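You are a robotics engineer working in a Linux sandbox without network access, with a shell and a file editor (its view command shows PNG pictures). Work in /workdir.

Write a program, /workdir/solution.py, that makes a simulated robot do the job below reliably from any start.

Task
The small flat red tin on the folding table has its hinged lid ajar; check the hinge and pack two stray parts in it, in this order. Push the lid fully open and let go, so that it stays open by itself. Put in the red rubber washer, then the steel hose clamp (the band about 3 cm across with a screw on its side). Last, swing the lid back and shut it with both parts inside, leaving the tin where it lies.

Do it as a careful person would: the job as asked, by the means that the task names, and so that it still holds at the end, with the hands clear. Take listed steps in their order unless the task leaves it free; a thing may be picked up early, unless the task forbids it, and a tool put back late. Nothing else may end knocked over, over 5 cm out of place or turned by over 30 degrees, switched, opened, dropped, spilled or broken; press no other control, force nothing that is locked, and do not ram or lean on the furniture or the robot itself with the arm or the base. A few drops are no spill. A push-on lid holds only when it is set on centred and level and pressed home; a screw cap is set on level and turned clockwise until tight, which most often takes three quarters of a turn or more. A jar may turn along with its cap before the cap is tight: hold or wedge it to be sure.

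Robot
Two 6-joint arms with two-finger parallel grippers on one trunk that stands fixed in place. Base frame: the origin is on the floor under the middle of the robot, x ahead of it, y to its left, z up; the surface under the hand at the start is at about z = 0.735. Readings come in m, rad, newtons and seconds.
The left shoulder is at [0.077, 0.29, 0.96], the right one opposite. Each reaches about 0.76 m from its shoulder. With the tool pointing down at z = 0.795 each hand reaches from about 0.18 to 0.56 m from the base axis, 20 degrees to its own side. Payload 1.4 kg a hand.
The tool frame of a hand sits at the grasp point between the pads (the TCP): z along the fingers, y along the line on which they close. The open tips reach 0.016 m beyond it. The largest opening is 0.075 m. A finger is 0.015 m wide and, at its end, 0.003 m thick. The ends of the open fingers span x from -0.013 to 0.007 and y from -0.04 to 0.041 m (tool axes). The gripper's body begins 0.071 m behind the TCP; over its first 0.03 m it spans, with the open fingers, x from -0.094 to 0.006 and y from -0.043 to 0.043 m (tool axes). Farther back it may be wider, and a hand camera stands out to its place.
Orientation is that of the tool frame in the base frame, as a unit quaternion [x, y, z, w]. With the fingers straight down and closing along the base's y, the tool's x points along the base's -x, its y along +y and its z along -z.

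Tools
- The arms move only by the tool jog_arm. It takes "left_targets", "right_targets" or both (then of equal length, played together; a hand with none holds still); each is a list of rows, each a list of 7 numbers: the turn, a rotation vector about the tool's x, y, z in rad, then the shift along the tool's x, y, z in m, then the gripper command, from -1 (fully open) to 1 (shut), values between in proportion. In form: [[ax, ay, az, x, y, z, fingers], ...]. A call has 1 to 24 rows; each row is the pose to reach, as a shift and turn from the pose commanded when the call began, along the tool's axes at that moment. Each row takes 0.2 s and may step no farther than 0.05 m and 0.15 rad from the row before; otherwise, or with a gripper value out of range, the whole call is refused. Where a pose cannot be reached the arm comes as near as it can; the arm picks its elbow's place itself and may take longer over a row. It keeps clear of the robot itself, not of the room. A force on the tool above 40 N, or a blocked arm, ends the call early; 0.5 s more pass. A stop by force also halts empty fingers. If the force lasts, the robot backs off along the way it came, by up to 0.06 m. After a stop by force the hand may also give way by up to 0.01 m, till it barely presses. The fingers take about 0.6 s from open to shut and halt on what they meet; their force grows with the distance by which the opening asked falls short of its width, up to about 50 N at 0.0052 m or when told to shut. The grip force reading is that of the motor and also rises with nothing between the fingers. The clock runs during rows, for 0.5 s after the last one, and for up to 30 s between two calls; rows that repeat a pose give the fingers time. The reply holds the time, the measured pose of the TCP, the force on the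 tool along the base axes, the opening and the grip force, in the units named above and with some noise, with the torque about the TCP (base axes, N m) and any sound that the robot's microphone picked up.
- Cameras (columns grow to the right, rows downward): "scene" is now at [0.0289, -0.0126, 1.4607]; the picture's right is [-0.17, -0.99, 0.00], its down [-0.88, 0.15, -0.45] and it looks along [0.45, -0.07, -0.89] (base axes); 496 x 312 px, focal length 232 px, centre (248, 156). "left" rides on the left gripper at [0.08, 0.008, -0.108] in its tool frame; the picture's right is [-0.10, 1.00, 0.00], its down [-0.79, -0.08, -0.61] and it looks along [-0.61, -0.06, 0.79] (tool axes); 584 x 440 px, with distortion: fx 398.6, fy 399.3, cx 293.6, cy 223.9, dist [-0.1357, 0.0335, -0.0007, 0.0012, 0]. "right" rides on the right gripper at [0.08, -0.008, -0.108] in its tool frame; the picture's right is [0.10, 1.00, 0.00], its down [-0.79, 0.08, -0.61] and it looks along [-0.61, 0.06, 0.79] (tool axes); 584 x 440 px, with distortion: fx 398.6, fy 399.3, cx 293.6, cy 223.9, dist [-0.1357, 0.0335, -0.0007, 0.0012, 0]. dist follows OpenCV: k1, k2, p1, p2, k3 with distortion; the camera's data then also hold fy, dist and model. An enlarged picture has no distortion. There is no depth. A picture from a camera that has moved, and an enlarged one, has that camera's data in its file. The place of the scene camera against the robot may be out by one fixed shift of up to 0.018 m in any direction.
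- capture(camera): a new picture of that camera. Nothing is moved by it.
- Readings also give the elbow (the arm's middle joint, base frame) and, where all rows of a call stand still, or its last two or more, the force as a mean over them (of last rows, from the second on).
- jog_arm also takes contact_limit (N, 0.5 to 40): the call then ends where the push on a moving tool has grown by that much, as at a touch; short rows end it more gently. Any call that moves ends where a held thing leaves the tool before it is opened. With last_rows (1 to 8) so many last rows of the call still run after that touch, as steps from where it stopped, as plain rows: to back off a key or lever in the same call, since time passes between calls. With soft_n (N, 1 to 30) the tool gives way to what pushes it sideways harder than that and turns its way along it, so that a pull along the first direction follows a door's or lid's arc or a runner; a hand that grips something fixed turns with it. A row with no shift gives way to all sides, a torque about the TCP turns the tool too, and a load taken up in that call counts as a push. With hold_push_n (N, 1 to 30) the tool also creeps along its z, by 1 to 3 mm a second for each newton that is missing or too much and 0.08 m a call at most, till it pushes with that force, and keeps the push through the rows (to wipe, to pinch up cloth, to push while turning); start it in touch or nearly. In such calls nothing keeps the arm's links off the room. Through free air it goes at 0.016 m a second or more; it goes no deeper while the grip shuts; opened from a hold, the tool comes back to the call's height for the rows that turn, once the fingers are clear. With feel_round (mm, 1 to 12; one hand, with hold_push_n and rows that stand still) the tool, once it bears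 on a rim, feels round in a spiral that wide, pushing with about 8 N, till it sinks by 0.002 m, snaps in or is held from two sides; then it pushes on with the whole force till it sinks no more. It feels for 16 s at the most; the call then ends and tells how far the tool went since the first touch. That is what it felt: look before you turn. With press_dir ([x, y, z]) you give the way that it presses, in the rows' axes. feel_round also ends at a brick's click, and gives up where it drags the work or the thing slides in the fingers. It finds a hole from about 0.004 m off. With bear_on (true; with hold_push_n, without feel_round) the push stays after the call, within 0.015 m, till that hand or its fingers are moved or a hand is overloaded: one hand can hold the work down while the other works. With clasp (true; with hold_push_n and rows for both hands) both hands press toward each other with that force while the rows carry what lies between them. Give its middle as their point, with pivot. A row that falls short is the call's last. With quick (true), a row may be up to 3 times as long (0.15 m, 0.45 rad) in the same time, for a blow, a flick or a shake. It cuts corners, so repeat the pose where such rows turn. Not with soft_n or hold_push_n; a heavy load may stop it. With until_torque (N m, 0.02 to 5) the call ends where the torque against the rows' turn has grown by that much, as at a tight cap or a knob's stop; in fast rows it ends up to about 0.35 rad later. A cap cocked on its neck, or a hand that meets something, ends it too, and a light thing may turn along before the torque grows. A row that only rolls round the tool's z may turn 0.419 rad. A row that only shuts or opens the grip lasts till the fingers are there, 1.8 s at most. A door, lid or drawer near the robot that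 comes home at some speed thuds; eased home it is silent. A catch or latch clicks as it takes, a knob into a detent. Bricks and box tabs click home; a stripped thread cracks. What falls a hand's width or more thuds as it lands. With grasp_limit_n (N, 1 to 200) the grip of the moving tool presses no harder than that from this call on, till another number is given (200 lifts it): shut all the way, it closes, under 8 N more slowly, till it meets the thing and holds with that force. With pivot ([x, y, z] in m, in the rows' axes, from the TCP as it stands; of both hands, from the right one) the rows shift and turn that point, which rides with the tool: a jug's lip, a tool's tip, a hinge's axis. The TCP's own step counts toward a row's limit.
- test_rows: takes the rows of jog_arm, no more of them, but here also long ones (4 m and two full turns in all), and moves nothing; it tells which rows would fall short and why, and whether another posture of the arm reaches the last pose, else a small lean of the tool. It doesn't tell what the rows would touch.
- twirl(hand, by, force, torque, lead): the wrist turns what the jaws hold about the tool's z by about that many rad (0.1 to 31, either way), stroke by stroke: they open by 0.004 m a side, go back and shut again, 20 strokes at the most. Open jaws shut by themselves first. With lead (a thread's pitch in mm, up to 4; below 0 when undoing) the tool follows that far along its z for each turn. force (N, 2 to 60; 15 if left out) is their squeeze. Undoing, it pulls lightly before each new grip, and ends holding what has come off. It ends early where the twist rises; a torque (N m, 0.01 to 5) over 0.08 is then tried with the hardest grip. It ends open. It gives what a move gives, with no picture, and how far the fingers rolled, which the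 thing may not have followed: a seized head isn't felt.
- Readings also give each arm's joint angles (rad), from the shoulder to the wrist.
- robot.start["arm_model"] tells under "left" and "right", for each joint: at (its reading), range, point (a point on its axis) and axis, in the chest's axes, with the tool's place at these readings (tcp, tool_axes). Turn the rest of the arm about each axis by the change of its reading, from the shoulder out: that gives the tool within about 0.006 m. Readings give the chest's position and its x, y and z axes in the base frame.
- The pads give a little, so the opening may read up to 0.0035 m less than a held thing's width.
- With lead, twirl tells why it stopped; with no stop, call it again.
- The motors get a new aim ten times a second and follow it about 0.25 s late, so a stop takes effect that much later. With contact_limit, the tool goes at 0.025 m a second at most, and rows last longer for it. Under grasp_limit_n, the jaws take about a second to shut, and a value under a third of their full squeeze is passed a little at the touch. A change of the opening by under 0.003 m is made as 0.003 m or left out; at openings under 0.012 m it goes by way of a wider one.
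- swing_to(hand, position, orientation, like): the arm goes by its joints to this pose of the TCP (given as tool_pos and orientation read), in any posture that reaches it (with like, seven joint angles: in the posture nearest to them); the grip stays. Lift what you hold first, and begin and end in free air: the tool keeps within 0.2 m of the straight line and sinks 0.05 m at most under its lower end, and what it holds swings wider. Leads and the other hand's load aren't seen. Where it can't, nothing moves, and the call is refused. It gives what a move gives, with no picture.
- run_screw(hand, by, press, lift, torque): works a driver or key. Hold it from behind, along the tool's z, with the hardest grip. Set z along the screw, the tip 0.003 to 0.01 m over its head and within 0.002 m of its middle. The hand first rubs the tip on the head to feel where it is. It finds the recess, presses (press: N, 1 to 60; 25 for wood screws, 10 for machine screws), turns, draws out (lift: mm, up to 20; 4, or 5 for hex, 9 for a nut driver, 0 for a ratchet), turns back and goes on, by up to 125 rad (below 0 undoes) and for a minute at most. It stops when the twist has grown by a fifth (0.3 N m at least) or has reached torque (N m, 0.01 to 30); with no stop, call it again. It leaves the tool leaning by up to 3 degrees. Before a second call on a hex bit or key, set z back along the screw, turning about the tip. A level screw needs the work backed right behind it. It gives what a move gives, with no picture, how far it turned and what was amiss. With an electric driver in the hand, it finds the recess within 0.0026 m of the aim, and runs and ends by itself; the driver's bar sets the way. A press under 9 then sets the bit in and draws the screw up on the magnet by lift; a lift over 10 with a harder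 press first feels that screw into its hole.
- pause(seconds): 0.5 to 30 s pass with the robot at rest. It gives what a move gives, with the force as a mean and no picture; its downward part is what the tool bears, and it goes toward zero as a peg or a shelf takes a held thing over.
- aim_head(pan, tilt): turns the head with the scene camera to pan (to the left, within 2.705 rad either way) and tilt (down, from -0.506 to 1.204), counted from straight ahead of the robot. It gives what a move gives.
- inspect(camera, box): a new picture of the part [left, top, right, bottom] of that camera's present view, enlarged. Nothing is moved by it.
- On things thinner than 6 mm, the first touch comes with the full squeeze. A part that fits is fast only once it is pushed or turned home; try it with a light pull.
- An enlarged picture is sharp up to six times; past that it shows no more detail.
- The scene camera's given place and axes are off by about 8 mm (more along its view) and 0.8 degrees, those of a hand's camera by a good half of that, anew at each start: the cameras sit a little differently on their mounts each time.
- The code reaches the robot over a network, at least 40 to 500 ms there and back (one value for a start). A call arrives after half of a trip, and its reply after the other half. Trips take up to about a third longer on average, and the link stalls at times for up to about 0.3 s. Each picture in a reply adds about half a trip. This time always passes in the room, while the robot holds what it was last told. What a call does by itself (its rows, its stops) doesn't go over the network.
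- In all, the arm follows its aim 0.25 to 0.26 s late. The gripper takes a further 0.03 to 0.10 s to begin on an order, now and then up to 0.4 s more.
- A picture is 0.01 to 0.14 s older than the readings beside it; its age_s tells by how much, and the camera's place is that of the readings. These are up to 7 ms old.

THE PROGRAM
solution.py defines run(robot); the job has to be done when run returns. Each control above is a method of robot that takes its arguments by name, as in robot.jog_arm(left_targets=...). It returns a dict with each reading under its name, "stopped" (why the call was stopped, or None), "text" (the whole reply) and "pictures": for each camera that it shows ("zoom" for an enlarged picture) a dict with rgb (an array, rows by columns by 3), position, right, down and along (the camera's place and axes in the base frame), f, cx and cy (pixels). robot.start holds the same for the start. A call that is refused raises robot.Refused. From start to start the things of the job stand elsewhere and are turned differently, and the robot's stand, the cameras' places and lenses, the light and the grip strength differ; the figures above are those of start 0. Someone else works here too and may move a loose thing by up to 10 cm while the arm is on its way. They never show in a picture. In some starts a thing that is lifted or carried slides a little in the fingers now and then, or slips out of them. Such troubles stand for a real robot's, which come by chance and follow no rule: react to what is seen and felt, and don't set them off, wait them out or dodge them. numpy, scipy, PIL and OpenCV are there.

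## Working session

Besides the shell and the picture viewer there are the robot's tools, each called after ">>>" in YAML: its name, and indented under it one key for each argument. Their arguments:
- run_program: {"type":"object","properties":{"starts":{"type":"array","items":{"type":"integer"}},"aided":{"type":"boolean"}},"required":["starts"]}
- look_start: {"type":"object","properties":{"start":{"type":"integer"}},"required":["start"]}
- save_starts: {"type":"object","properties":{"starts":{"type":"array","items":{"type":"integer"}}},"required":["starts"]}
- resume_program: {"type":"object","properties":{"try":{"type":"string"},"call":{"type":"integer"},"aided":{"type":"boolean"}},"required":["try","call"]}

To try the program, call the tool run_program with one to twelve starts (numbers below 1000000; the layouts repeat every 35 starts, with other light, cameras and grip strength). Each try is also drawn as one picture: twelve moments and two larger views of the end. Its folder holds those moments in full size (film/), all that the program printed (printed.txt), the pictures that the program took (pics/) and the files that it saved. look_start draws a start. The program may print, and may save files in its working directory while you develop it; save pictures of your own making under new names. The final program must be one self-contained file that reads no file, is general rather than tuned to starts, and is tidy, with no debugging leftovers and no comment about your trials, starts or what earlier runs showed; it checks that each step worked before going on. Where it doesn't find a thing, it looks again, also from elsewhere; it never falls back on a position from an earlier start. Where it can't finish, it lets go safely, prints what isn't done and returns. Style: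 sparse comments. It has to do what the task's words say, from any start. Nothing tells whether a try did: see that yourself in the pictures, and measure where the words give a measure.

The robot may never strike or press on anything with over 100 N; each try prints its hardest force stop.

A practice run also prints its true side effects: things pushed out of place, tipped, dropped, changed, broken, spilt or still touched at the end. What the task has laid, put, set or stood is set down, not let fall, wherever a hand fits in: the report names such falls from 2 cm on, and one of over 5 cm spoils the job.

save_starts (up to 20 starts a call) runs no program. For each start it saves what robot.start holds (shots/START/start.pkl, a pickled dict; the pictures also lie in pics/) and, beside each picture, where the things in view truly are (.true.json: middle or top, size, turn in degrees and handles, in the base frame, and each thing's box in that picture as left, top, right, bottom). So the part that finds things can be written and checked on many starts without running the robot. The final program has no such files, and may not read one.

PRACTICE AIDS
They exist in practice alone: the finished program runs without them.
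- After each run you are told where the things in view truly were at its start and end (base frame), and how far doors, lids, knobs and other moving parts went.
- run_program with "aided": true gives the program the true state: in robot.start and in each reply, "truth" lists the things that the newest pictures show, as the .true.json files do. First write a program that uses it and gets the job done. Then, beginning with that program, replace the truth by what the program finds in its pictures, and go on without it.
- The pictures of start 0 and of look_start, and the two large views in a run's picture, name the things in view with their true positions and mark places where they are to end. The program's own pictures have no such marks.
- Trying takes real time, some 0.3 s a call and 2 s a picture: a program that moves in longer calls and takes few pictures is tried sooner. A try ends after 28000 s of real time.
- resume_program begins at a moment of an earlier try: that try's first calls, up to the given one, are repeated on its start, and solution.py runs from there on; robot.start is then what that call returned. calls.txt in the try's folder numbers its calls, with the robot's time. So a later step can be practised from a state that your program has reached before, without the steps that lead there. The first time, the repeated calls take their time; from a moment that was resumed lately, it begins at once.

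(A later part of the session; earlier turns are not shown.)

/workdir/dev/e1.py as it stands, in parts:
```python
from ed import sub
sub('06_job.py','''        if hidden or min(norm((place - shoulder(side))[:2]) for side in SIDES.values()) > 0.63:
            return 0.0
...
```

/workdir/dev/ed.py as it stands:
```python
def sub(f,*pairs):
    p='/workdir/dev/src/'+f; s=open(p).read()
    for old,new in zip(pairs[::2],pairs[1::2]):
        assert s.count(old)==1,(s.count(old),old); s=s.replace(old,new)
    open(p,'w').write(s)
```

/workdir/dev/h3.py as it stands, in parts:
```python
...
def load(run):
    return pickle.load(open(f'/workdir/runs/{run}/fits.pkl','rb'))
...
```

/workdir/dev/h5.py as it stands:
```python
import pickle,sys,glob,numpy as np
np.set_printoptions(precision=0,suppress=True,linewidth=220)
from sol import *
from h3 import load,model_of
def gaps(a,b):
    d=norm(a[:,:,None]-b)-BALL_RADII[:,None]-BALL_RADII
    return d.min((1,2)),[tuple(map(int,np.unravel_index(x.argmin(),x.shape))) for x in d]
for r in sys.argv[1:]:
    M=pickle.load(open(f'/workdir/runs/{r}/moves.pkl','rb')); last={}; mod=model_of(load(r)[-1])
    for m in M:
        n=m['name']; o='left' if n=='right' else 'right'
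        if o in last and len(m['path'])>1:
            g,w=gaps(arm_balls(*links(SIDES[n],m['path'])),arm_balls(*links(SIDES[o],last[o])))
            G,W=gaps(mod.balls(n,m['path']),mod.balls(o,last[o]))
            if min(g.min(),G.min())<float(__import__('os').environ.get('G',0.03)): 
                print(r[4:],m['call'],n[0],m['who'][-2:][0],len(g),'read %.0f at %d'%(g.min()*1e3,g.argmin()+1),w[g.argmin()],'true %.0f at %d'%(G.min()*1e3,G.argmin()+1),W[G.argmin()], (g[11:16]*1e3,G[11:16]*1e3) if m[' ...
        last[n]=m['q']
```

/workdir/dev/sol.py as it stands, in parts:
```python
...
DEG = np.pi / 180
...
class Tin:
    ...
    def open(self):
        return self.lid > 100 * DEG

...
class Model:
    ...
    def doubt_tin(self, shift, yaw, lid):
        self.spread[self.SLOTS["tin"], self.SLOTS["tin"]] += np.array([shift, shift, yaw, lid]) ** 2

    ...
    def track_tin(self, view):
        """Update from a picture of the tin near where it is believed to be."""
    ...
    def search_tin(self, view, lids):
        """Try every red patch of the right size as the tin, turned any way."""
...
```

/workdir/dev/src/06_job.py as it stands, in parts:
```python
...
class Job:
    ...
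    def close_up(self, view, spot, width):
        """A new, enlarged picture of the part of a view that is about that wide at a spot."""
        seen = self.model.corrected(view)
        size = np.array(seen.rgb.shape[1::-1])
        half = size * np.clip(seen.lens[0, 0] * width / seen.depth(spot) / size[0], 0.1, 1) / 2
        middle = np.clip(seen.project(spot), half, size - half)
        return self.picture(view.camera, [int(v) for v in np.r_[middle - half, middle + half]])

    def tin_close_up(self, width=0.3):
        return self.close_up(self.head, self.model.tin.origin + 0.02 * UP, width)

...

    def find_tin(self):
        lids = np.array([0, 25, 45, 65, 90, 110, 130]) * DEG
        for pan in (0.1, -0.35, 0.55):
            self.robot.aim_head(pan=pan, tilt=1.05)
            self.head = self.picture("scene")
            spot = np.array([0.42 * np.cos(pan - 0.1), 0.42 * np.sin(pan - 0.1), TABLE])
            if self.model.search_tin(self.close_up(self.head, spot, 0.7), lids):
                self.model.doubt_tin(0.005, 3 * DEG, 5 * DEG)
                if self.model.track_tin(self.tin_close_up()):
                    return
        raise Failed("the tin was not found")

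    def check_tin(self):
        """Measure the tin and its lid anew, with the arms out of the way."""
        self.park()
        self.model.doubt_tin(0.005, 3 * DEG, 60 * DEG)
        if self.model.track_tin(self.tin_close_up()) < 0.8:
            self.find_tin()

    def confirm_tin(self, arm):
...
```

```bash
cd /workdir/dev; python - <<'E'
from ed import sub
sub('06_job.py','''    def find_tin(self):
        lids = np.array([0, 25, 45, 65, 90, 110, 130]) * DEG
        for pan in (0.1, -0.35, 0.55):
''','''    def measure_tin(self):
        self.model.doubt_tin(0.005, 3 * DEG, 60 * DEG)
        return self.model.track_tin(self.tin_close_up())

    def find_tin(self, matched=0.0):
        """Search the table for the tin; a fit that has matched so well already stands unless a better one is found."""
        lids, known = np.array([0, 25, 45, 65, 90, 110, 130]) * DEG, (self.model.state, self.model.spread.copy())
        for pan in (0.1, -0.35, 0.55):
''','''            if self.model.search_tin(self.close_up(self.head, spot, 0.7), lids):
                self.model.doubt_tin(0.005, 3 * DEG, 5 * DEG)
                if self.model.track_tin(self.tin_close_up()):
                    return
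        raise''','''            if self.model.search_tin(self.close_up(self.head, spot, 0.7), lids) and self.measure_tin() > matched:
                return
            self.model.state, self.model.spread = known[0], known[1].copy()
            if matched:
                return
        raise''','''        self.model.doubt_tin(0.005, 3 * DEG, 60 * DEG)
        if self.model.track_tin(self.tin_close_up()) < 0.8:
            self.find_tin()
''','''        matched = self.measure_tin()
        if matched < 0.8:
            self.find_tin(matched)
''')
E
grep -e '!!' -e lidplan ../runs/031_start150/log.txt | cut -c1-170; G=0.06 python h5.py 031_start150; python - <<'E'
import pickle,numpy as np
np.set_printoptions(precision=2,suppress=True,linewidth=200)
M=pickle.load(open('/workdir/runs/031_start150/moves.pkl','rb'))
for m in M:
    if m['call']>=47: print(m['call'],m['name'],m['who'][-2:],len(m['path']),m['q0'],m['path'][-1],m['q']) if m['call']<58 or m['call']>72 else 0
E
```

```text
lidplan 45->130 c2.2 P r [ -8 295] lean10@  -6 x@  91 H l [-52 -33] lean40@-160 x@ -69
  !! call 49 right hand out of reach, approached as far as the arm can: row 4 (row 4: the arm would meet the other arm; short by 0.005 m and 0.0 rad)
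lidplan 44->130 c2.2 P r [ -3 173] lean13@ -29 x@  75 H l [-50 -33] lean40@-164 x@ -74
  !! call 74 right hand out of reach, approached as far as the arm can: row 4 (row 4: the arm would meet the other arm; short by 0.02 m and 0.017 rad)
  !! call 75 right hand out of reach, approached as far as the arm can: row 3 (row 3: the arm would meet the other arm; short by 0.029 m and 0.035 rad)
  !! call 77 left hand out of reach, approached as far as the arm can: row 3 (row 3: the arm would meet the other arm; short by 0.008 m and 0.0 rad)
  !! call 78 right hand out of reach, approached as far as the arm can: row 3 (row 3: the arm would meet the other arm; short by 0.027 m and 0.052 rad)
  !! call 79 right hand out of reach, approached as far as the arm can: row 1 (row 1: the arm would meet the other arm; short by 0.014 m and 0.017 rad)
  !! call 80 left hand out of reach, approached as far as the arm can: row 2 (row 2: the arm would meet the other arm; short by 0.028 m and 0.07 rad)
  !! call 81 right hand out of reach, approached as far as the arm can: row 1 (row 1: the arm would meet the other arm; short by 0.011 m and 0.017 rad)
  !! call 82 right hand out of reach, approached as far as the arm can: row 1 (row 1: the arm would meet the other arm; short by 0.015 m and 0.017 rad)
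  !! call 83 left hand out of reach, approached as far as the arm can: row 1 (row 1: the arm would meet the other arm; short by 0.008 m and 0.017 rad)
  !! call 84 right hand out of reach, approached as far as the arm can: row 1 (row 1: the arm would meet the other arm; short by 0.014 m and 0.035 rad)
  !! call 85 right hand out of reach, approached as far as the arm can: row 1 (row 1: the arm would meet the other arm; short by 0.013 m and 0.017 rad)
  !! call 86 left hand out of reach, approached as far as the arm can: row 1 (row 1: the arm would meet the other arm; short by 0.016 m and 0.035 rad)
  !! call 87 right hand out of reach, approached as far as the arm can: row 1 (row 1: the arm would meet the other arm; short by 0.013 m and 0.017 rad)
  !! call 88 right hand out of reach, approached as far as the arm can: row 1 (row 1: the arm would meet the other arm; short by 0.015 m and 0.017 rad)
  !! call 89 left hand out of reach, approached as far as the arm can: row 1 (row 1: the arm would meet the other arm; short by 0.015 m and 0.035 rad)
  !! call 90 right hand out of reach, approached as far as the arm can: row 1 (row 1: the arm would meet the other arm; short by 0.013 m and 0.017 rad)
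  !! call 91 right hand out of reach, approached as far as the arm can: row 1 (row 1: the arm would meet the other arm; short by 0.014 m and 0.017 rad)
  !! call 92 left hand out of reach, approached as far as the arm can: row 1 (row 1: the arm would meet the other arm; short by 0.033 m and 0.07 rad)
  !! call 93 right hand out of reach, approached as far as the arm can: row 1 (row 1: the arm would meet the other arm; short by 0.013 m and 0.017 rad)
  !! call 94 right hand out of reach, approached as far as the arm can: row 1 (row 1: the arm would meet the other arm; short by 0.014 m and 0.017 rad)
  !! call 95 left hand out of reach, approached as far as the arm can: row 1 (row 1: the arm would meet the other arm; short by 0.037 m and 0.07 rad)
  !! call 96 right hand out of reach, approached as far as the arm can: row 1 (row 1: the arm would meet the other arm; short by 0.014 m and 0.017 rad)
  !! call 97 right hand out of reach, approached as far as the arm can: row 1 (row 1: the arm would meet the other arm; short by 0.013 m and 0.017 rad)
  !! call 98 left hand out of reach, approached as far as the arm can: row 1 (row 1: the arm would meet the other arm; short by 0.036 m and 0.07 rad)
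  !! call 99 right hand out of reach, approached as far as the arm can: row 1 (row 1: the arm would meet the other arm; short by 0.013 m and 0.017 rad)
  !! call 100 right hand out of reach, approached as far as the arm can: row 1 (row 1: the arm would meet the other arm; short by 0.014 m and 0.017 rad)
  !! call 101 left hand out of reach, approached as far as the arm can: row 1 (row 1: the arm would meet the other arm; short by 0.035 m and 0.07 rad)
  !! call 102 right hand out of reach, approached as far as the arm can: row 1 (row 1: the arm would meet the other arm; short by 0.014 m and 0.017 rad)
  !! call 103 left hand out of reach, approached as far as the arm can: row 1 (row 1: the arm would meet the other arm; short by 0.035 m and 0.07 rad)
start150 49 r line_up 33 read -0 at 30 (17, 23) true -8 at 29 (17, 23) 
start150 51 r retreat 29 read 12 at 1 (9, 23) true 1 at 2 (9, 22) 
start150 74 r line_up 31 read -3 at 28 (17, 23) true -12 at 28 (17, 23) 
start150 75 r retreat 28 read -6 at 1 (9, 23) true -17 at 3 (9, 22) 
start150 77 l back_off 6 read 7 at 1 (23, 9) true -5 at 1 (22, 17) 
start150 78 r park 27 read 5 at 1 (9, 23) true -5 at 2 (9, 22) 
start150 79 r retreat 27 read 6 at 1 (9, 23) true -9 at 2 (9, 22) 
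start150 80 l retreat 34 read 5 at 4 (22, 17) true -8 at 3 (22, 17) 
start150 81 r park 27 read 3 at 1 (9, 23) true -9 at 2 (9, 22) 
start150 82 r retreat 27 read 5 at 2 (9, 22) true -8 at 2 (9, 22) 
start150 83 l retreat 22 read 8 at 1 (23, 9) true -6 at 1 (22, 17) 
start150 84 r park 27 read 4 at 1 (9, 23) true -9 at 2 (9, 22) 
start150 85 r retreat 27 read 4 at 1 (9, 23) true -8 at 2 (9, 22) 
start150 86 l retreat 22 read 5 at 1 (23, 9) true -6 at 1 (22, 17) 
start150 87 r park 27 read 4 at 1 (9, 23) true -9 at 2 (9, 22) 
start150 88 r retreat 27 read 4 at 1 (9, 23) true -9 at 2 (9, 22) 
start150 89 l retreat 22 read 5 at 1 (23, 9) true -6 at 1 (22, 17) 
start150 90 r park 27 read 3 at 1 (9, 23) true -9 at 2 (9, 22) 
start150 91 r retreat 27 read 4 at 2 (9, 22) true -9 at 2 (9, 22) 
start150 92 l retreat 23 read 4 at 1 (23, 9) true -5 at 1 (22, 17) 
start150 93 r park 27 read 4 at 2 (9, 22) true -8 at 2 (9, 22) 
start150 94 r retreat 27 read 4 at 2 (9, 22) true -8 at 2 (9, 22) 
start150 95 l retreat 23 read 4 at 1 (23, 9) true -5 at 2 (22, 17) 
start150 96 r park 27 read 4 at 2 (9, 22) true -8 at 2 (9, 22) 
start150 97 r retreat 27 read 4 at 2 (9, 22) true -9 at 2 (9, 22) 
start150 98 l retreat 23 read 4 at 1 (23, 9) true -5 at 2 (22, 17) 
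start150 99 r park 27 read 4 at 2 (9, 22) true -9 at 2 (9, 22) 
start150 100 r retreat 27 read 4 at 2 (9, 22) true -9 at 2 (9, 22) 
start150 101 l retreat 23 read 4 at 1 (23, 9) true -6 at 1 (22, 17) 
start150 102 r retreat 27 read 4 at 2 (9, 22) true -9 at 2 (9, 22) 
start150 103 l retreat 23 read 4 at 1 (23, 9) true -6 at 1 (22, 17) 
49 right ['line_up', 'travel'] 33 [-0.16 -0.    1.67  1.39  1.56 -0.  ] [ 1.13  0.54  1.76  0.76  1.85 -1.13] [ 1.13  0.35  1.38  1.1   1.85 -1.13]
51 right ['retreat', 'travel'] 29 [ 1.13  0.35  1.38  1.1   1.85 -1.13] [-0.15  0.    1.65  1.4   1.57  0.  ] [-0.12  0.02  1.61  1.45  1.67  0.03]
52 left ['back_off', 'glide'] 1 [ 0.43  1.05  1.32  0.97  0.8  -0.23] [ 0.43  1.04  1.32  0.97  0.8  -0.23] [ 0.43  1.04  1.34  0.97  0.79 -0.23]
53 left ['back_off', 'glide'] 6 [ 0.43  1.04  1.34  0.97  0.79 -0.23] [ 0.35  0.99  1.21  1.2   0.81 -0.34] [ 0.35  1.02  1.2   1.21  0.82 -0.34]
54 left ['retreat', 'travel'] 18 [ 0.35  1.02  1.2   1.21  0.82 -0.34] [-0.15  0.    1.65  1.4   1.57  0.  ] [-0.15 -0.02  1.64  1.39  1.58 -0.  ]
55 right ['park', 'travel'] 2 [-0.12  0.02  1.61  1.45  1.67  0.03] [-0.15  0.    1.65  1.4   1.57  0.  ] [-0.15  0.    1.64  1.41  1.58  0.01]
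74 right ['line_up', 'travel'] 31 [-0.15  0.    1.64  1.41  1.58  0.01] [ 1.15  0.53  1.79  0.72  1.87 -0.88] [ 1.16  0.37  1.41  1.02  1.86 -0.88]
75 right ['retreat', 'travel'] 28 [ 1.16  0.37  1.41  1.02  1.86 -0.88] [-0.15  0.    1.65  1.4   1.57  0.  ] [ 1.16  0.4   1.33  1.13  1.87 -0.88]
76 left ['back_off', 'glide'] 1 [ 0.44  1.05  1.3   1.    0.81 -0.29] [ 0.44  1.04  1.3   1.01  0.81 -0.29] [ 0.44  1.05  1.31  1.01  0.79 -0.29]
77 left ['back_off', 'glide'] 6 [ 0.44  1.05  1.31  1.01  0.79 -0.29] [ 0.36  1.    1.18  1.23  0.82 -0.4 ] [ 0.42  1.05  1.27  1.09  0.81 -0.33]
78 right ['park', 'travel'] 27 [ 1.16  0.4   1.33  1.11  1.87 -0.88] [-0.15  0.    1.65  1.4   1.57  0.  ] [ 1.15  0.42  1.24  1.17  1.87 -0.88]
79 right ['retreat', 'travel'] 27 [ 1.15  0.42  1.24  1.17  1.87 -0.88] [-0.15  0.    1.65  1.4   1.57  0.  ] [ 1.15  0.42  1.24  1.17  1.87 -0.88]
80 left ['retreat', 'travel'] 34 [ 0.42  1.05  1.27  1.09  0.81 -0.33] [-0.15  0.    1.65  1.4   1.57  0.  ] [ 0.41  0.99  1.22  1.13  0.82 -0.33]
81 right ['park', 'travel'] 27 [ 1.17  0.41  1.23  1.15  1.87 -0.88] [-0.15  0.    1.65  1.4   1.57  0.  ] [ 1.17  0.41  1.21  1.18  1.87 -0.88]
82 right ['retreat', 'travel'] 27 [ 1.17  0.41  1.21  1.18  1.87 -0.88] [-0.15  0.    1.65  1.4   1.57  0.  ] [ 1.17  0.41  1.21  1.18  1.87 -0.88]
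83 left ['retreat', 'travel'] 22 [ 0.41  0.99  1.22  1.13  0.82 -0.33] [-0.15  0.    1.65  1.4   1.57  0.  ] [ 0.41  0.98  1.21  1.14  0.82 -0.34]
84 right ['park', 'travel'] 27 [ 1.17  0.42  1.21  1.16  1.87 -0.88] [-0.15  0.    1.65  1.4   1.57  0.  ] [ 1.17  0.41  1.21  1.16  1.87 -0.88]
85 right ['retreat', 'travel'] 27 [ 1.17  0.41  1.21  1.16  1.87 -0.88] [-0.15  0.    1.65  1.4   1.57  0.  ] [ 1.17  0.41  1.21  1.16  1.87 -0.88]
86 left ['retreat', 'travel'] 22 [ 0.41  0.97  1.21  1.14  0.82 -0.33] [-0.15  0.    1.65  1.4   1.57  0.  ] [ 0.4   0.97  1.21  1.14  0.82 -0.33]
87 right ['park', 'travel'] 27 [ 1.17  0.41  1.21  1.16  1.87 -0.88] [-0.15  0.    1.65  1.4   1.57  0.  ] [ 1.17  0.41  1.21  1.16  1.87 -0.88]
88 right ['retreat', 'travel'] 27 [ 1.17  0.41  1.21  1.16  1.87 -0.88] [-0.15  0.    1.65  1.4   1.57  0.  ] [ 1.17  0.42  1.2   1.16  1.87 -0.88]
89 left ['retreat', 'travel'] 22 [ 0.41  0.97  1.21  1.14  0.82 -0.33] [-0.15  0.    1.65  1.4   1.57  0.  ] [ 0.4   0.96  1.21  1.13  0.82 -0.34]
90 right ['park', 'travel'] 27 [ 1.17  0.41  1.2   1.15  1.87 -0.88] [-0.15  0.    1.65  1.4   1.57  0.  ] [ 1.17  0.41  1.2   1.16  1.87 -0.88]
91 right ['retreat', 'travel'] 27 [ 1.17  0.41  1.2   1.16  1.87 -0.88] [-0.15  0.    1.65  1.4   1.57  0.  ] [ 1.17  0.41  1.2   1.16  1.87 -0.88]
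92 left ['retreat', 'travel'] 23 [ 0.4   0.96  1.21  1.13  0.82 -0.33] [-0.15  0.    1.65  1.4   1.57  0.  ] [ 0.4   0.96  1.21  1.14  0.82 -0.33]
93 right ['park', 'travel'] 27 [ 1.17  0.41  1.2   1.16  1.87 -0.88] [-0.15  0.    1.65  1.4   1.57  0.  ] [ 1.17  0.41  1.2   1.16  1.87 -0.88]
94 right ['retreat', 'travel'] 27 [ 1.17  0.41  1.2   1.16  1.87 -0.88] [-0.15  0.    1.65  1.4   1.57  0.  ] [ 1.17  0.41  1.2   1.16  1.87 -0.88]
95 left ['retreat', 'travel'] 23 [ 0.4   0.96  1.21  1.14  0.82 -0.33] [-0.15  0.    1.65  1.4   1.57  0.  ] [ 0.4   0.96  1.21  1.14  0.82 -0.33]
96 right ['park', 'travel'] 27 [ 1.17  0.41  1.2   1.16  1.87 -0.88] [-0.15  0.    1.65  1.4   1.57  0.  ] [ 1.17  0.41  1.2   1.16  1.87 -0.88]
97 right ['retreat', 'travel'] 27 [ 1.17  0.41  1.2   1.16  1.87 -0.88] [-0.15  0.    1.65  1.4   1.57  0.  ] [ 1.17  0.41  1.2   1.16  1.87 -0.88]
98 left ['retreat', 'travel'] 23 [ 0.4   0.96  1.21  1.14  0.82 -0.33] [-0.15  0.    1.65  1.4   1.57  0.  ] [ 0.4   0.96  1.21  1.14  0.82 -0.33]
99 right ['park', 'travel'] 27 [ 1.17  0.41  1.2   1.16  1.87 -0.88] [-0.15  0.    1.65  1.4   1.57  0.  ] [ 1.17  0.41  1.2   1.16  1.87 -0.88]
100 right ['retreat', 'travel'] 27 [ 1.17  0.41  1.2   1.16  1.87 -0.88] [-0.15  0.    1.65  1.4   1.57  0.  ] [ 1.17  0.41  1.2   1.16  1.87 -0.88]
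101 left ['retreat', 'travel'] 23 [ 0.4   0.96  1.2   1.14  0.82 -0.33] [-0.15  0.    1.65  1.4   1.57  0.  ] [ 0.4   0.96  1.2   1.14  0.82 -0.33]
102 right ['retreat', 'travel'] 27 [ 1.17  0.41  1.2   1.16  1.87 -0.88] [-0.15  0.    1.65  1.4   1.57  0.  ] [ 1.17  0.41  1.2   1.16  1.87 -0.88]
103 left ['retreat', 'travel'] 23 [ 0.4   0.96  1.2   1.14  0.82 -0.33] [-0.15  0.    1.65  1.4   1.57  0.  ] [ 0.4   0.96  1.21  1.14  0.82 -0.33]
```

```bash
cd /workdir/dev; wc -l src/*; cat src/04_arm.py
```

```text
  252 src/01_geometry.py
  292 src/02_model.py
  125 src/03_parts.py
  150 src/04_arm.py
  231 src/05_plan.py
  357 src/06_job.py
 1407 total
# ---------------------------------------------------------------- moving the arms

def read_pose(reply, name):
    return np.array(reply[name + "_tool_pos"]), Rotation.from_quat(reply[name + "_orientation"]).as_matrix()


class Arm:
    """Moves one arm through true poses, leading each joint by what its friction holds back."""
    FRICTION = np.array([0.003, 0.011, 0.007, 0.005, 0.004, 0.004])
    STIFFNESS = np.array([80, 80, 80, 10, 10, 10])
    OUTWARD = 0.2

    def __init__(self, robot, model, name):
        self.robot, self.model, self.name, self.side = robot, model, name, SIDES[name]
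        self.read(robot.start)
        self.command, self.grip, self.engaged, self.other = self.q, -1.0, False, None

    def read(self, reply):
        self.q = joints_for(self.side, *read_pose(reply, self.name))
        self.opening = reply[self.name + "_grip_width"]

    @property
    def pose(self):
        return self.model.true_links(self.name, self.q)[:2]

    def joints(self, p, R):
        return self.model.joints(self.name, p, R)

    def jog(self, rows, **options):
        reply = self.robot.jog_arm(**{self.name + "_targets": np.asarray(rows, float).tolist()}, **options)
        self.read(reply)
        self.other.read(reply)
        return reply

    def follow(self, path, pressing=False, **options):
        """Go through rows of joint readings. When pressing, the command may stay beyond what the tool touches."""
        lead, commands = self.command - self.q, []
        for step, q in zip(np.diff(np.vstack([self.q, path]), axis=0), path):
            lead = np.clip(lead + 6 * step, -self.FRICTION, self.FRICTION)
            commands.append(q + lead)
        if np.abs(commands[0] - self.command).max() > 0.06:
            commands.insert(0, (commands[0] + self.command) / 2)
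        for first in range(0, len(commands), 24):
            p0, R0, _ = links(self.side, self.command)
            chunk = np.array(commands[first:first + 24])
            p, R, _ = links(self.side, chunk)
            reply = self.jog(np.c_[turn_of(R0.T @ R), (p - p0) @ R0, np.full(len(chunk), self.grip)], **options)
            strayed = not pressing and norm(links(self.side, self.q)[0] - p[-1]) > 0.025
            if reply["stopped"] or strayed or "out of reach" in reply["text"]:
                self.command = self.q
                raise Failed(f"the {self.name} arm did not get through ({reply['stopped'] or 'it fell short'})")
            self.command = chunk[-1]
        if not pressing:
            self.command = self.q + np.clip(self.command - self.q, -self.FRICTION, self.FRICTION)

    def line(self, p, R, step, start=None):
        p0, R0 = start or self.pose
        angle = turn_of(R0.T @ R)
        count = int(max(norm(p - p0) / step, norm(angle) / 0.09)) + 1
        share = np.arange(1, count + 1)[:, None] / count
        return self.joints(p0 + share * (p - p0), R0 @ turn(share * angle))

    def glide(self, p, R, step=0.015, **options):
        self.follow(self.line(p, R, step), **options)

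    def settle(self, p, R, within=0.0015):
        for _ in range(4):
            if norm(self.pose[0] - p) < within:
                return
            self.glide(p, R, 0.01)
        if norm(self.pose[0] - p) > 0.008:
            raise Failed(f"the {self.name} hand did not get to its place")

    def loaded(self, q, force):
        """The command that bears down with this force at a posture, so that the soft joints don't creep sideways."""
        p, R, _ = links(self.side, q + np.vstack([np.zeros(6), np.eye(6) * 1e-4]))
        tip = (p + TIP * R[..., 2])[:, 2]
        return q - force * (tip[1:] - tip[0]) / 1e-4 / self.STIFFNESS

    def press(self, p, R, force):
        path = self.line(p, R, 0.004)
        load = np.linspace(path[-1], self.loaded(path[-1], force), int(2 * force) + 1)[1:]
        self.follow(np.vstack([path, load]), pressing=True)

    def line_up(self, p, R, opening):
        """Swing to where the hand can go straight in to a pose."""
        self.set_opening(opening)
        self.travel(self.joints(p - BACK_OFF * R[:, 2], R))

    def go_in(self, p, R):
        self.engaged = True
        self.glide(p, R, 0.012)
        self.settle(p, R)

    def back_off(self, lift=0.0):
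        p, R = self.pose
        self.engaged = False
        if lift:
            self.glide(p + lift * UP, R, 0.005)
        self.glide(p + lift * UP - BACK_OFF * R[:, 2], R, 0.012)

    def gaps(self, postures):
        return self.model.arm_gaps(self.other.name, self.other.q[None], self.name, postures[:, None])[0]

    def raised(self, q, height):
        """The posture, as straight above this one as the other arm allows, that has the whole hand that high over the table."""
        steps = [[-aside, lift, bend, -lift - bend, 0, 0]
                 for aside, lift, bend in product([0, 0.05, 0.1], np.arange(-30, 6) * 0.04, np.arange(-30, 16) * 0.04)]
        options = np.vstack([q, np.clip(q + steps, JOINT_LOW + 0.02, JOINT_HIGH - 0.02)])
        balls = self.model.balls(self.name, options)
        lacking = np.maximum(TABLE + height - (balls[..., 2] - BALL_RADII).min(-1), 0)
        cost = 20 * lacking + norm(balls[:, 0, :2] - balls[0, 0, :2]) + 0.04 * norm(options - q)
        near = cost.argsort()[:400]
        return options[near[np.argmin(cost[near] + 3 * np.maximum(0.05 - self.gaps(options[near]), 0))]]

    def route(self, start, stops):
        path = [start]
        for stop in stops:
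            p, R, _ = links(self.side, np.linspace(path[-1], stop, 20))
            turned = norm(turn_of(np.swapaxes(R[:-1], 1, 2) @ R[1:]))
            count = int(19 * max(norm(np.diff(p, axis=0)).max() / 0.03, turned.max() / 0.11)) + 1
            if np.abs(stop - path[-1]).max() > 1e-6:
                path += list(np.linspace(path[-1], stop, count + 1)[1:])
        return np.array(path[1:] or path)

    def travel(self, q, height=0.13):
        """Swing by the joints to a posture, keeping over whatever stands on the table and away from the other arm."""
        if np.abs(q - self.q).max() < 0.03:
            return
        high = height if min(q[0], self.q[0]) > self.OUTWARD else 0.23

        def way_up(end, aside):
            turned = np.r_[max(end[0] - aside, min(end[0], self.OUTWARD)), end[1:]]
            return [self.raised(end, height if turned[0] < end[0] else high), self.raised(turned, high)]

        options = []
        for aside in (0, 0.25, 0.5):
            up, down = way_up(self.q, aside), way_up(q, aside)[::-1]
            path = self.route(self.q, [*up, self.raised((up[-1] + down[0]) / 2, high), *down, q])
            gap = self.gaps(path).min()
            options.append((gap - 0.01 * aside, path))
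            if gap > 0.07:
                break
        self.follow(max(options, key=lambda option: option[0])[1])
        if np.abs(q - self.q).max() > 0.1:
            raise Failed(f"the {self.name} arm did not reach its posture")

    def set_opening(self, opening, **options):
        self.grip = float(np.clip(1 - 2 * opening / WIDEST, -1, 1))
        return self.jog([[0, 0, 0, 0, 0, 0, self.grip]] * 3, **options)
```

```bash
cd /workdir/dev; cat src/05_plan.py
```

```text
# ---------------------------------------------------------------- planning

def shortfall(value, least, wanted):
    """A cost that is 0 from the wanted value up, 1 at the least, and steep under it."""
    lack = np.maximum(wanted - value, 0) / (wanted - least)
    return lack**2 + 30 * np.maximum(lack - 1, 0)


def awkwardness(name, q):
    """The cost of a run of postures for coming near a joint's end or the robot's own deck, for stretching and for leaning."""
    p, R, chain = links(SIDES[name], q)
    deck = norm(np.maximum(arm_balls(p, R, chain)[..., ::2] - DECK_EDGE, 0)) - BALL_RADII
    return (shortfall(joint_room(q).min(0), 0.03, 0.2) + shortfall(deck.min((0, -1)), 0.035, 0.05)
            + shortfall(q[..., 2].min(0), 0.5, 1.0) + shortfall(-R[..., 2, 2].max(0), 0.53, 0.77))


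def lid_contact(shape, angle, opening, radius, x):
    """Where (in the tin's frame) a hand of this turned shape touches the lid, and how slanted that contact is."""
    axes, sign = lid_axes(angle), 1 if opening else -1
    along, out, up = np.moveaxis(shape @ axes.T, -1, 0)

    def offset(radius, x):
        over = (out + radius < LID_LENGTH) & (out + radius > 0) & (np.abs(along + x) < TIN_HALF[0])
        face = np.where(out + radius > LID_LENGTH - 0.004, LID_INSIDE, 0.002) if opening else LID_OUTSIDE
        return sign * np.where(over, sign * (face - up), 0.1).min(-1, keepdims=True)

    slant = np.hypot((offset(radius - 0.002, x) - offset(radius + 0.008, x)) / 0.01,
                     (offset(radius, x - 0.005) - offset(radius, x + 0.005)) / 0.01)
    return HINGE + x * axes[0] + radius * axes[1] + offset(radius, x) * axes[2], slant[..., 0]


class LidPlan:
    """Searches for a way to push the lid to an angle with one hand while, if need be, the other holds the tin down.

    A push is a row of lean, turn, place along the hinge, and the share of the lid's turn that the hand follows.
    A hold is a row of lean, turn, and the fingertips' place on the tin.
    """
    POINTS, RADII = hand_shape(0.0)
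    PUSHING = np.vstack([POINTS[RADII == 0] - TIP * UP, finger_edges(0.07, 0.0015)])
    RESTING = np.vstack([finger_edges(0.03, 0.001), list(product(np.linspace(-0.0042, 0.0065, 11), [-0.0028, 0, 0.0028], [0]))])
    PUSHES = np.array([[-0.9, -0.9, -7, -0.045, 0.0], [0.9, 0.9, 7, 0.045, 0.6]])
    HOLDS = np.array([[-0.9, -0.9, -7, -0.062, -0.038], [0.9, 0.9, 7, 0.062, 0.0]])

    def __init__(self, model, ground, contents, last, random):
        self.model, self.ground, self.contents, self.random = model, ground, contents, random
        self.first, self.last, self.opening = model.tin.lid, last, last > model.tin.lid

    def headroom(self, points):
        """How far a hand stays from the table and from what stands round the tin."""
        free = np.minimum(self.ground.clearance(self.model.tin.world(points)), points[..., 2] - 0.015) - self.RADII
        return np.where(beyond_wall(points) + self.RADII > 0.008, free, 1.0).min(-1)

    def touching(self, push, angle, gap=0.0):
        """The tool's pose when the fingers touch the lid at this angle, or are a gap short of it; and the slant."""
        tin = self.model.tin
        R = turn(tin.axes[:, 0] * push[..., 4:] * ((self.first + self.last) / 2 - angle)) @ leaning(push)
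        radii = ([45, 72, 105], [0.057, 0.062, 0.059]) if self.opening else ([40, 100], [0.052, 0.059])
        shape = placed(self.PUSHING, np.zeros(3), tin.axes.T @ R)
        tip, slant = lid_contact(shape, angle, self.opening, np.interp(angle / DEG, *radii), push[..., 3:4])
        return tin.world(tip + lid_axes(angle)[2] * (-gap if self.opening else gap)) - TIP * R[..., 2], R, slant

    def resting(self, hold):
        """The tool's pose when the fingers are lowered onto the tin, and how slanted that contact is if they miss a little."""
        tin, R, spot = self.model.tin, leaning(hold), hold[..., [3, 4, 4]] * [1, 1, 0]
        edges = placed(self.RESTING, spot, tin.axes.T @ R)

        def height(x, y):
            on_rim = np.abs(beyond_wall(edges + [x, y, 0]) + 0.0006) < 0.0008
            return (np.where(on_rim, TIN_HEIGHT, TIN_FLOOR) - edges[..., 2]).max(-1)

        z = height(0, 0)
        slips = np.tile([0.002, 0.0042], 6) * np.exp(1j * np.arange(12) * np.pi / 6)
        slant = np.mean([np.minimum(np.abs(height(slip.real, slip.imag) - z) / abs(slip), 1.5) for slip in slips], 0)
        return tin.world(spot + z[..., None] * UP) - TIP * R[..., 2], R, slant

    def rate_holds(self, name, holds):
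        tin = self.model.tin
        p, R, slant = self.resting(holds)
        p = np.array([p, p + 0.01 * UP - 0.035 * R[..., 2], p + 0.01 * UP - BACK_OFF * R[..., 2]])
        points, q = tin.local(placed(self.POINTS, p[:2], R)), self.model.joints(name, p, R)
        last = self.last if self.opening else self.last - 6 * DEG
        lid = (lid_distance(points, self.first, last) - self.RADII).min((0, 2))
        cost = (12 * slant + (points[0, :, 0, 2] > 0.011) + shortfall(lid, 0.004, 0.012)
                + shortfall(self.headroom(points[0]), 0.0, 0.012) + awkwardness(name, q))
        for part in self.contents:
            cost += shortfall(norm(points[0] - tin.local(part.place)).min(-1) - part.reach, 0.003, 0.01)
        return cost, q[0]

    def rate_pushes(self, name, pushes):
        angles = np.r_[self.first, np.linspace(self.first, self.last, 4)]
        poses = [self.touching(pushes, angle, gap) for angle, gap in zip(angles, [LEAD_IN, 0, 0, 0, 0])]
        p, R, slants = map(np.array, zip(*poses))
        points, bulky = self.model.tin.local(placed(self.POINTS, p, R)), self.RADII > 0
        backed = self.model.joints(name, p[[0, -1]] - BACK_OFF * R[[0, -1], ..., 2], R[[0, -1]])
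        q = np.vstack([self.model.joints(name, p, R), backed])
        bulk = np.min([(lid_distance(at[:, bulky], angle, angle) - self.RADII[bulky]).min(-1)
                       for at, angle in zip(points, angles)], 0)
        cost = (slants.max(0) ** 2 + shortfall(bulk, 0.005, 0.015) + awkwardness(name, q)
                + shortfall(self.headroom(points).min(0), 0.0, 0.015) + 0.3 * (pushes[:, 3] / 0.044) ** 2 + pushes[:, 4] ** 2
                + shortfall((wall_distance(points) - self.RADII).min((0, 2)), 0.002, 0.003))
        lifted = backed + 0.25 * np.array([0, -1, 0, 1, 0, 0])
        return cost, np.swapaxes(np.vstack([q[[0, 2, 3, 4]], lifted]), 0, 1)

    def some(self, name, bounds, rate):
        """The better ones of many random rows that the arm can take up."""
        rows = self.random.uniform(*bounds, (12000, 5))
        rows = rows[joint_room(self.model.joints(name, self.model.tin.origin + 0.04 * UP, leaning(rows))) > -0.15][:2500]
        return rows[np.argsort(rate(name, rows)[0])[:250]] if len(rows) else bounds

    def varied(self, rows, bounds, scale):
        steps = self.random.normal(0, scale, (12, *rows.shape)) * np.minimum(bounds[1] - bounds[0], 3)
        return np.clip(np.vstack([rows, *(rows + steps * self.random.uniform(0, 1, steps.shape))]), *bounds)

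    def polished(self, name, rows, bounds, rate):
        """Each row improved by itself, so that they stay unlike each other."""
        for scale in (0.12, 0.08, 0.05, 0.03):
            options = self.varied(rows, bounds, scale)
            rows = options[rate(name, options)[0].reshape(-1, len(rows)).argmin(0) * len(rows) + np.arange(len(rows))]
        return rows

    def alone(self, name):
        pushes = self.some(name, self.PUSHES, self.rate_pushes)
        for scale in (0.1, 0.05, 0.02):
            pushes = self.varied(pushes[:12], self.PUSHES, scale)
            cost = self.rate_pushes(name, pushes)[0]
            pushes = pushes[cost.argsort()]
        return cost.min(), name, pushes[0], None, None

    def together(self, pusher, holder):
        pushes, holds = self.some(pusher, self.PUSHES, self.rate_pushes), self.some(holder, self.HOLDS, self.rate_holds)
        holds = self.polished(holder, holds, self.HOLDS, self.rate_holds)
        for scale in (0.15, 0.12, 0.1, 0.08, 0.06, 0.04, 0.03, 0.02):
            push_cost, moving = self.rate_pushes(pusher, pushes)
            hold_cost, still = self.rate_holds(holder, holds)
            gaps = self.model.arm_gaps(holder, still, pusher, moving)
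            cost = (hold_cost[:, None] + push_cost + 2 * shortfall(gaps, 0.014, 0.042)
                    + ((holds[:, 3:4] - pushes[:, 3]) / 0.06) ** 2)
            best = cost.min(1).argsort()[:10]
            holds = self.varied(holds[best], self.HOLDS, scale)
            pushes = self.varied(pushes[cost.argmin(1)[best]], self.PUSHES, scale)
        return cost.min(), pusher, pushes[0], holder, holds[0]

    def best(self):
        """The cost, the pushing hand and its push, the holding hand and its hold. Shutting from half way needs no hold."""
        plans = []
        for _ in range(3):
            plans += [self.together(*hands) if self.last else self.alone(hands[0]) for hands in permutations(SIDES)]
            plans.sort(key=lambda plan: plan[0])
            if plans[0][0] < 4:
                break
        return plans[0]


class CarryPlan:
    """Chooses a hand, its axes and a low way to take a part to one of some spots. The jaws close level."""
    LEANS, YAWS = np.meshgrid(np.arange(-40, 41, 10) * DEG, np.arange(0, 360, 10) * DEG, indexing="ij")
    AXES = turn(YAWS[..., None] * UP) @ turn(LEANS[..., None] * [0, 1, 0]) @ DOWN
    PAD = np.array([[x, 0, TIP - depth] for depth in np.arange(0, 0.016, 0.001)
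                    for x in np.arange(0.0065, -0.0047 - 0.88 * depth, -0.001)])

    def __init__(self, model, ground, part, others):
        self.model, self.ground, self.part, self.others = model, ground, part, others
        self.points, self.radii = hand_shape(part.jaws)

    def grasping(self, spot, R):
        """The tool's place with the fingertips down on the surface and the pads' middles on a part at this spot."""
        pad = placed(self.PAD, np.zeros(3), R)
        lowest = pad[..., 2].min(-1, keepdims=True)
        touching = pad[..., 2:] < lowest[..., None] + self.part.height
        return spot - np.concatenate([(pad[..., :2] * touching).sum(-2) / touching.sum(-2), lowest], -1)

    def clearance(self, points, radii):
        tin = self.model.tin
        local = tin.local(points)
        free = [self.ground.clearance(points), wall_distance(local), lid_distance(local, tin.lid, tin.lid),
                np.where(radii > 0, local[..., 2] - 0.02, 1), *(other.distance(points) for other in self.others)]
        return (np.min(free, 0) - radii).min(-1)

    def rate(self, name, spot):
        R = self.AXES
        p = self.grasping(spot, R)
        p = np.array([p, p - 0.025 * R[..., 2], p - BACK_OFF * R[..., 2], p + 0.03 * UP])
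        q = self.model.joints(name, p, R)
        cost = awkwardness(name, q) + np.abs(self.LEANS / 0.7) ** 3
        near = cost < 10
        cost[near] += shortfall(self.clearance(placed(self.points, p[:, near], R[near]), self.radii).min(0), 0.002, 0.012)
        return cost, q[0, ..., 5]

    def rate_pick(self, name):
        tin, part = self.model.tin, self.part
        cost, roll = self.rate(name, part.place)
        eye = self.grasping(part.place, self.AXES) + self.AXES @ (self.model.mounts[name][0] - LOOK_FROM * UP)
        sight = lid_distance(tin.local(np.linspace(part.place, eye, 20)), tin.lid, tin.lid).min(0)
        askew = np.sin(self.YAWS - part.facing) ** 2 * (part.reach > part.radius)
        return cost + 8 * np.clip(1 - sight / 0.015, 0, 1) ** 2 + 2 * askew, roll

    def best(self, spots, jitter):
        """The cost, the hand, its axes at the part, and its pose at the chosen one of these (spot, cost) pairs."""
        options = []
        for name in SIDES:
            pick, roll = self.rate_pick(name)
            for spot, extra in spots:
                put, last_roll = self.rate(name, spot)
                put += sum(shortfall(other.distance(spot) - self.part.reach, 0.002, 0.012) for other in self.others)
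                cost = extra + (pick + jitter)[:, :, None] + put[:, None] + 0.3 * (roll[:, :, None] - last_roll[:, None]) ** 2
                lean, first, last = np.unravel_index(cost.argmin(), cost.shape)
                R, last_R = self.AXES[lean, [first, last]]
                options.append((cost.min(), name, R, (self.grasping(spot, last_R), last_R), spot))
        options = [(cost + self.way(name, (self.grasping(self.part.place, R), R), end)[0], name, R, end, spot)
                   for cost, name, R, end, spot in sorted(options, key=lambda option: option[0])[:5]]
        return min(options, key=lambda option: option[0])

    def way(self, name, start, end):
        """Postures from one pose to above the other: straight, or round an end of the tin, and as low as is safe."""
        tin, (first, R), (last, last_R) = self.model.tin, start, end
        a, b = tin.local(first), tin.local(last)
        options = []
        for x, lift in product([None, -0.115, 0.115, -0.14, 0.14], [0.03, 0.045, 0.065, 0.1]):
            detour = [] if x is None else [[x, a[1], a[2]], [x, b[1], b[2]]]
            corners = np.vstack([first, tin.world(np.array([a, *detour, b])) + lift * UP])
            legs = [np.linspace(p, q, int(norm(q - p) / 0.012) + 2)[1:] for p, q in zip(corners, corners[1:])]
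            angle = turn_of(last_R @ R.T)
            level = np.vstack(legs[1:])
            count = max(len(level), int(norm(angle) / 0.08))
            level = level[np.linspace(0, len(level) - 1, count).round().astype(int)]
            share = np.r_[np.zeros(len(legs[0])), np.linspace(0, 1, count)]
            p, axes = np.vstack([legs[0], level]), turn(share[:, None] * angle) @ R
            q = self.model.joints(name, p, axes)
            free = self.clearance(placed(self.points, p, axes), self.radii)[len(legs[0]):]
            options.append((shortfall(free.min(), 0.004, 0.011) + 0.5 * awkwardness(name, q) + 15 * lift + 0.01 * count, q))
        return min(options, key=lambda option: option[0])
```

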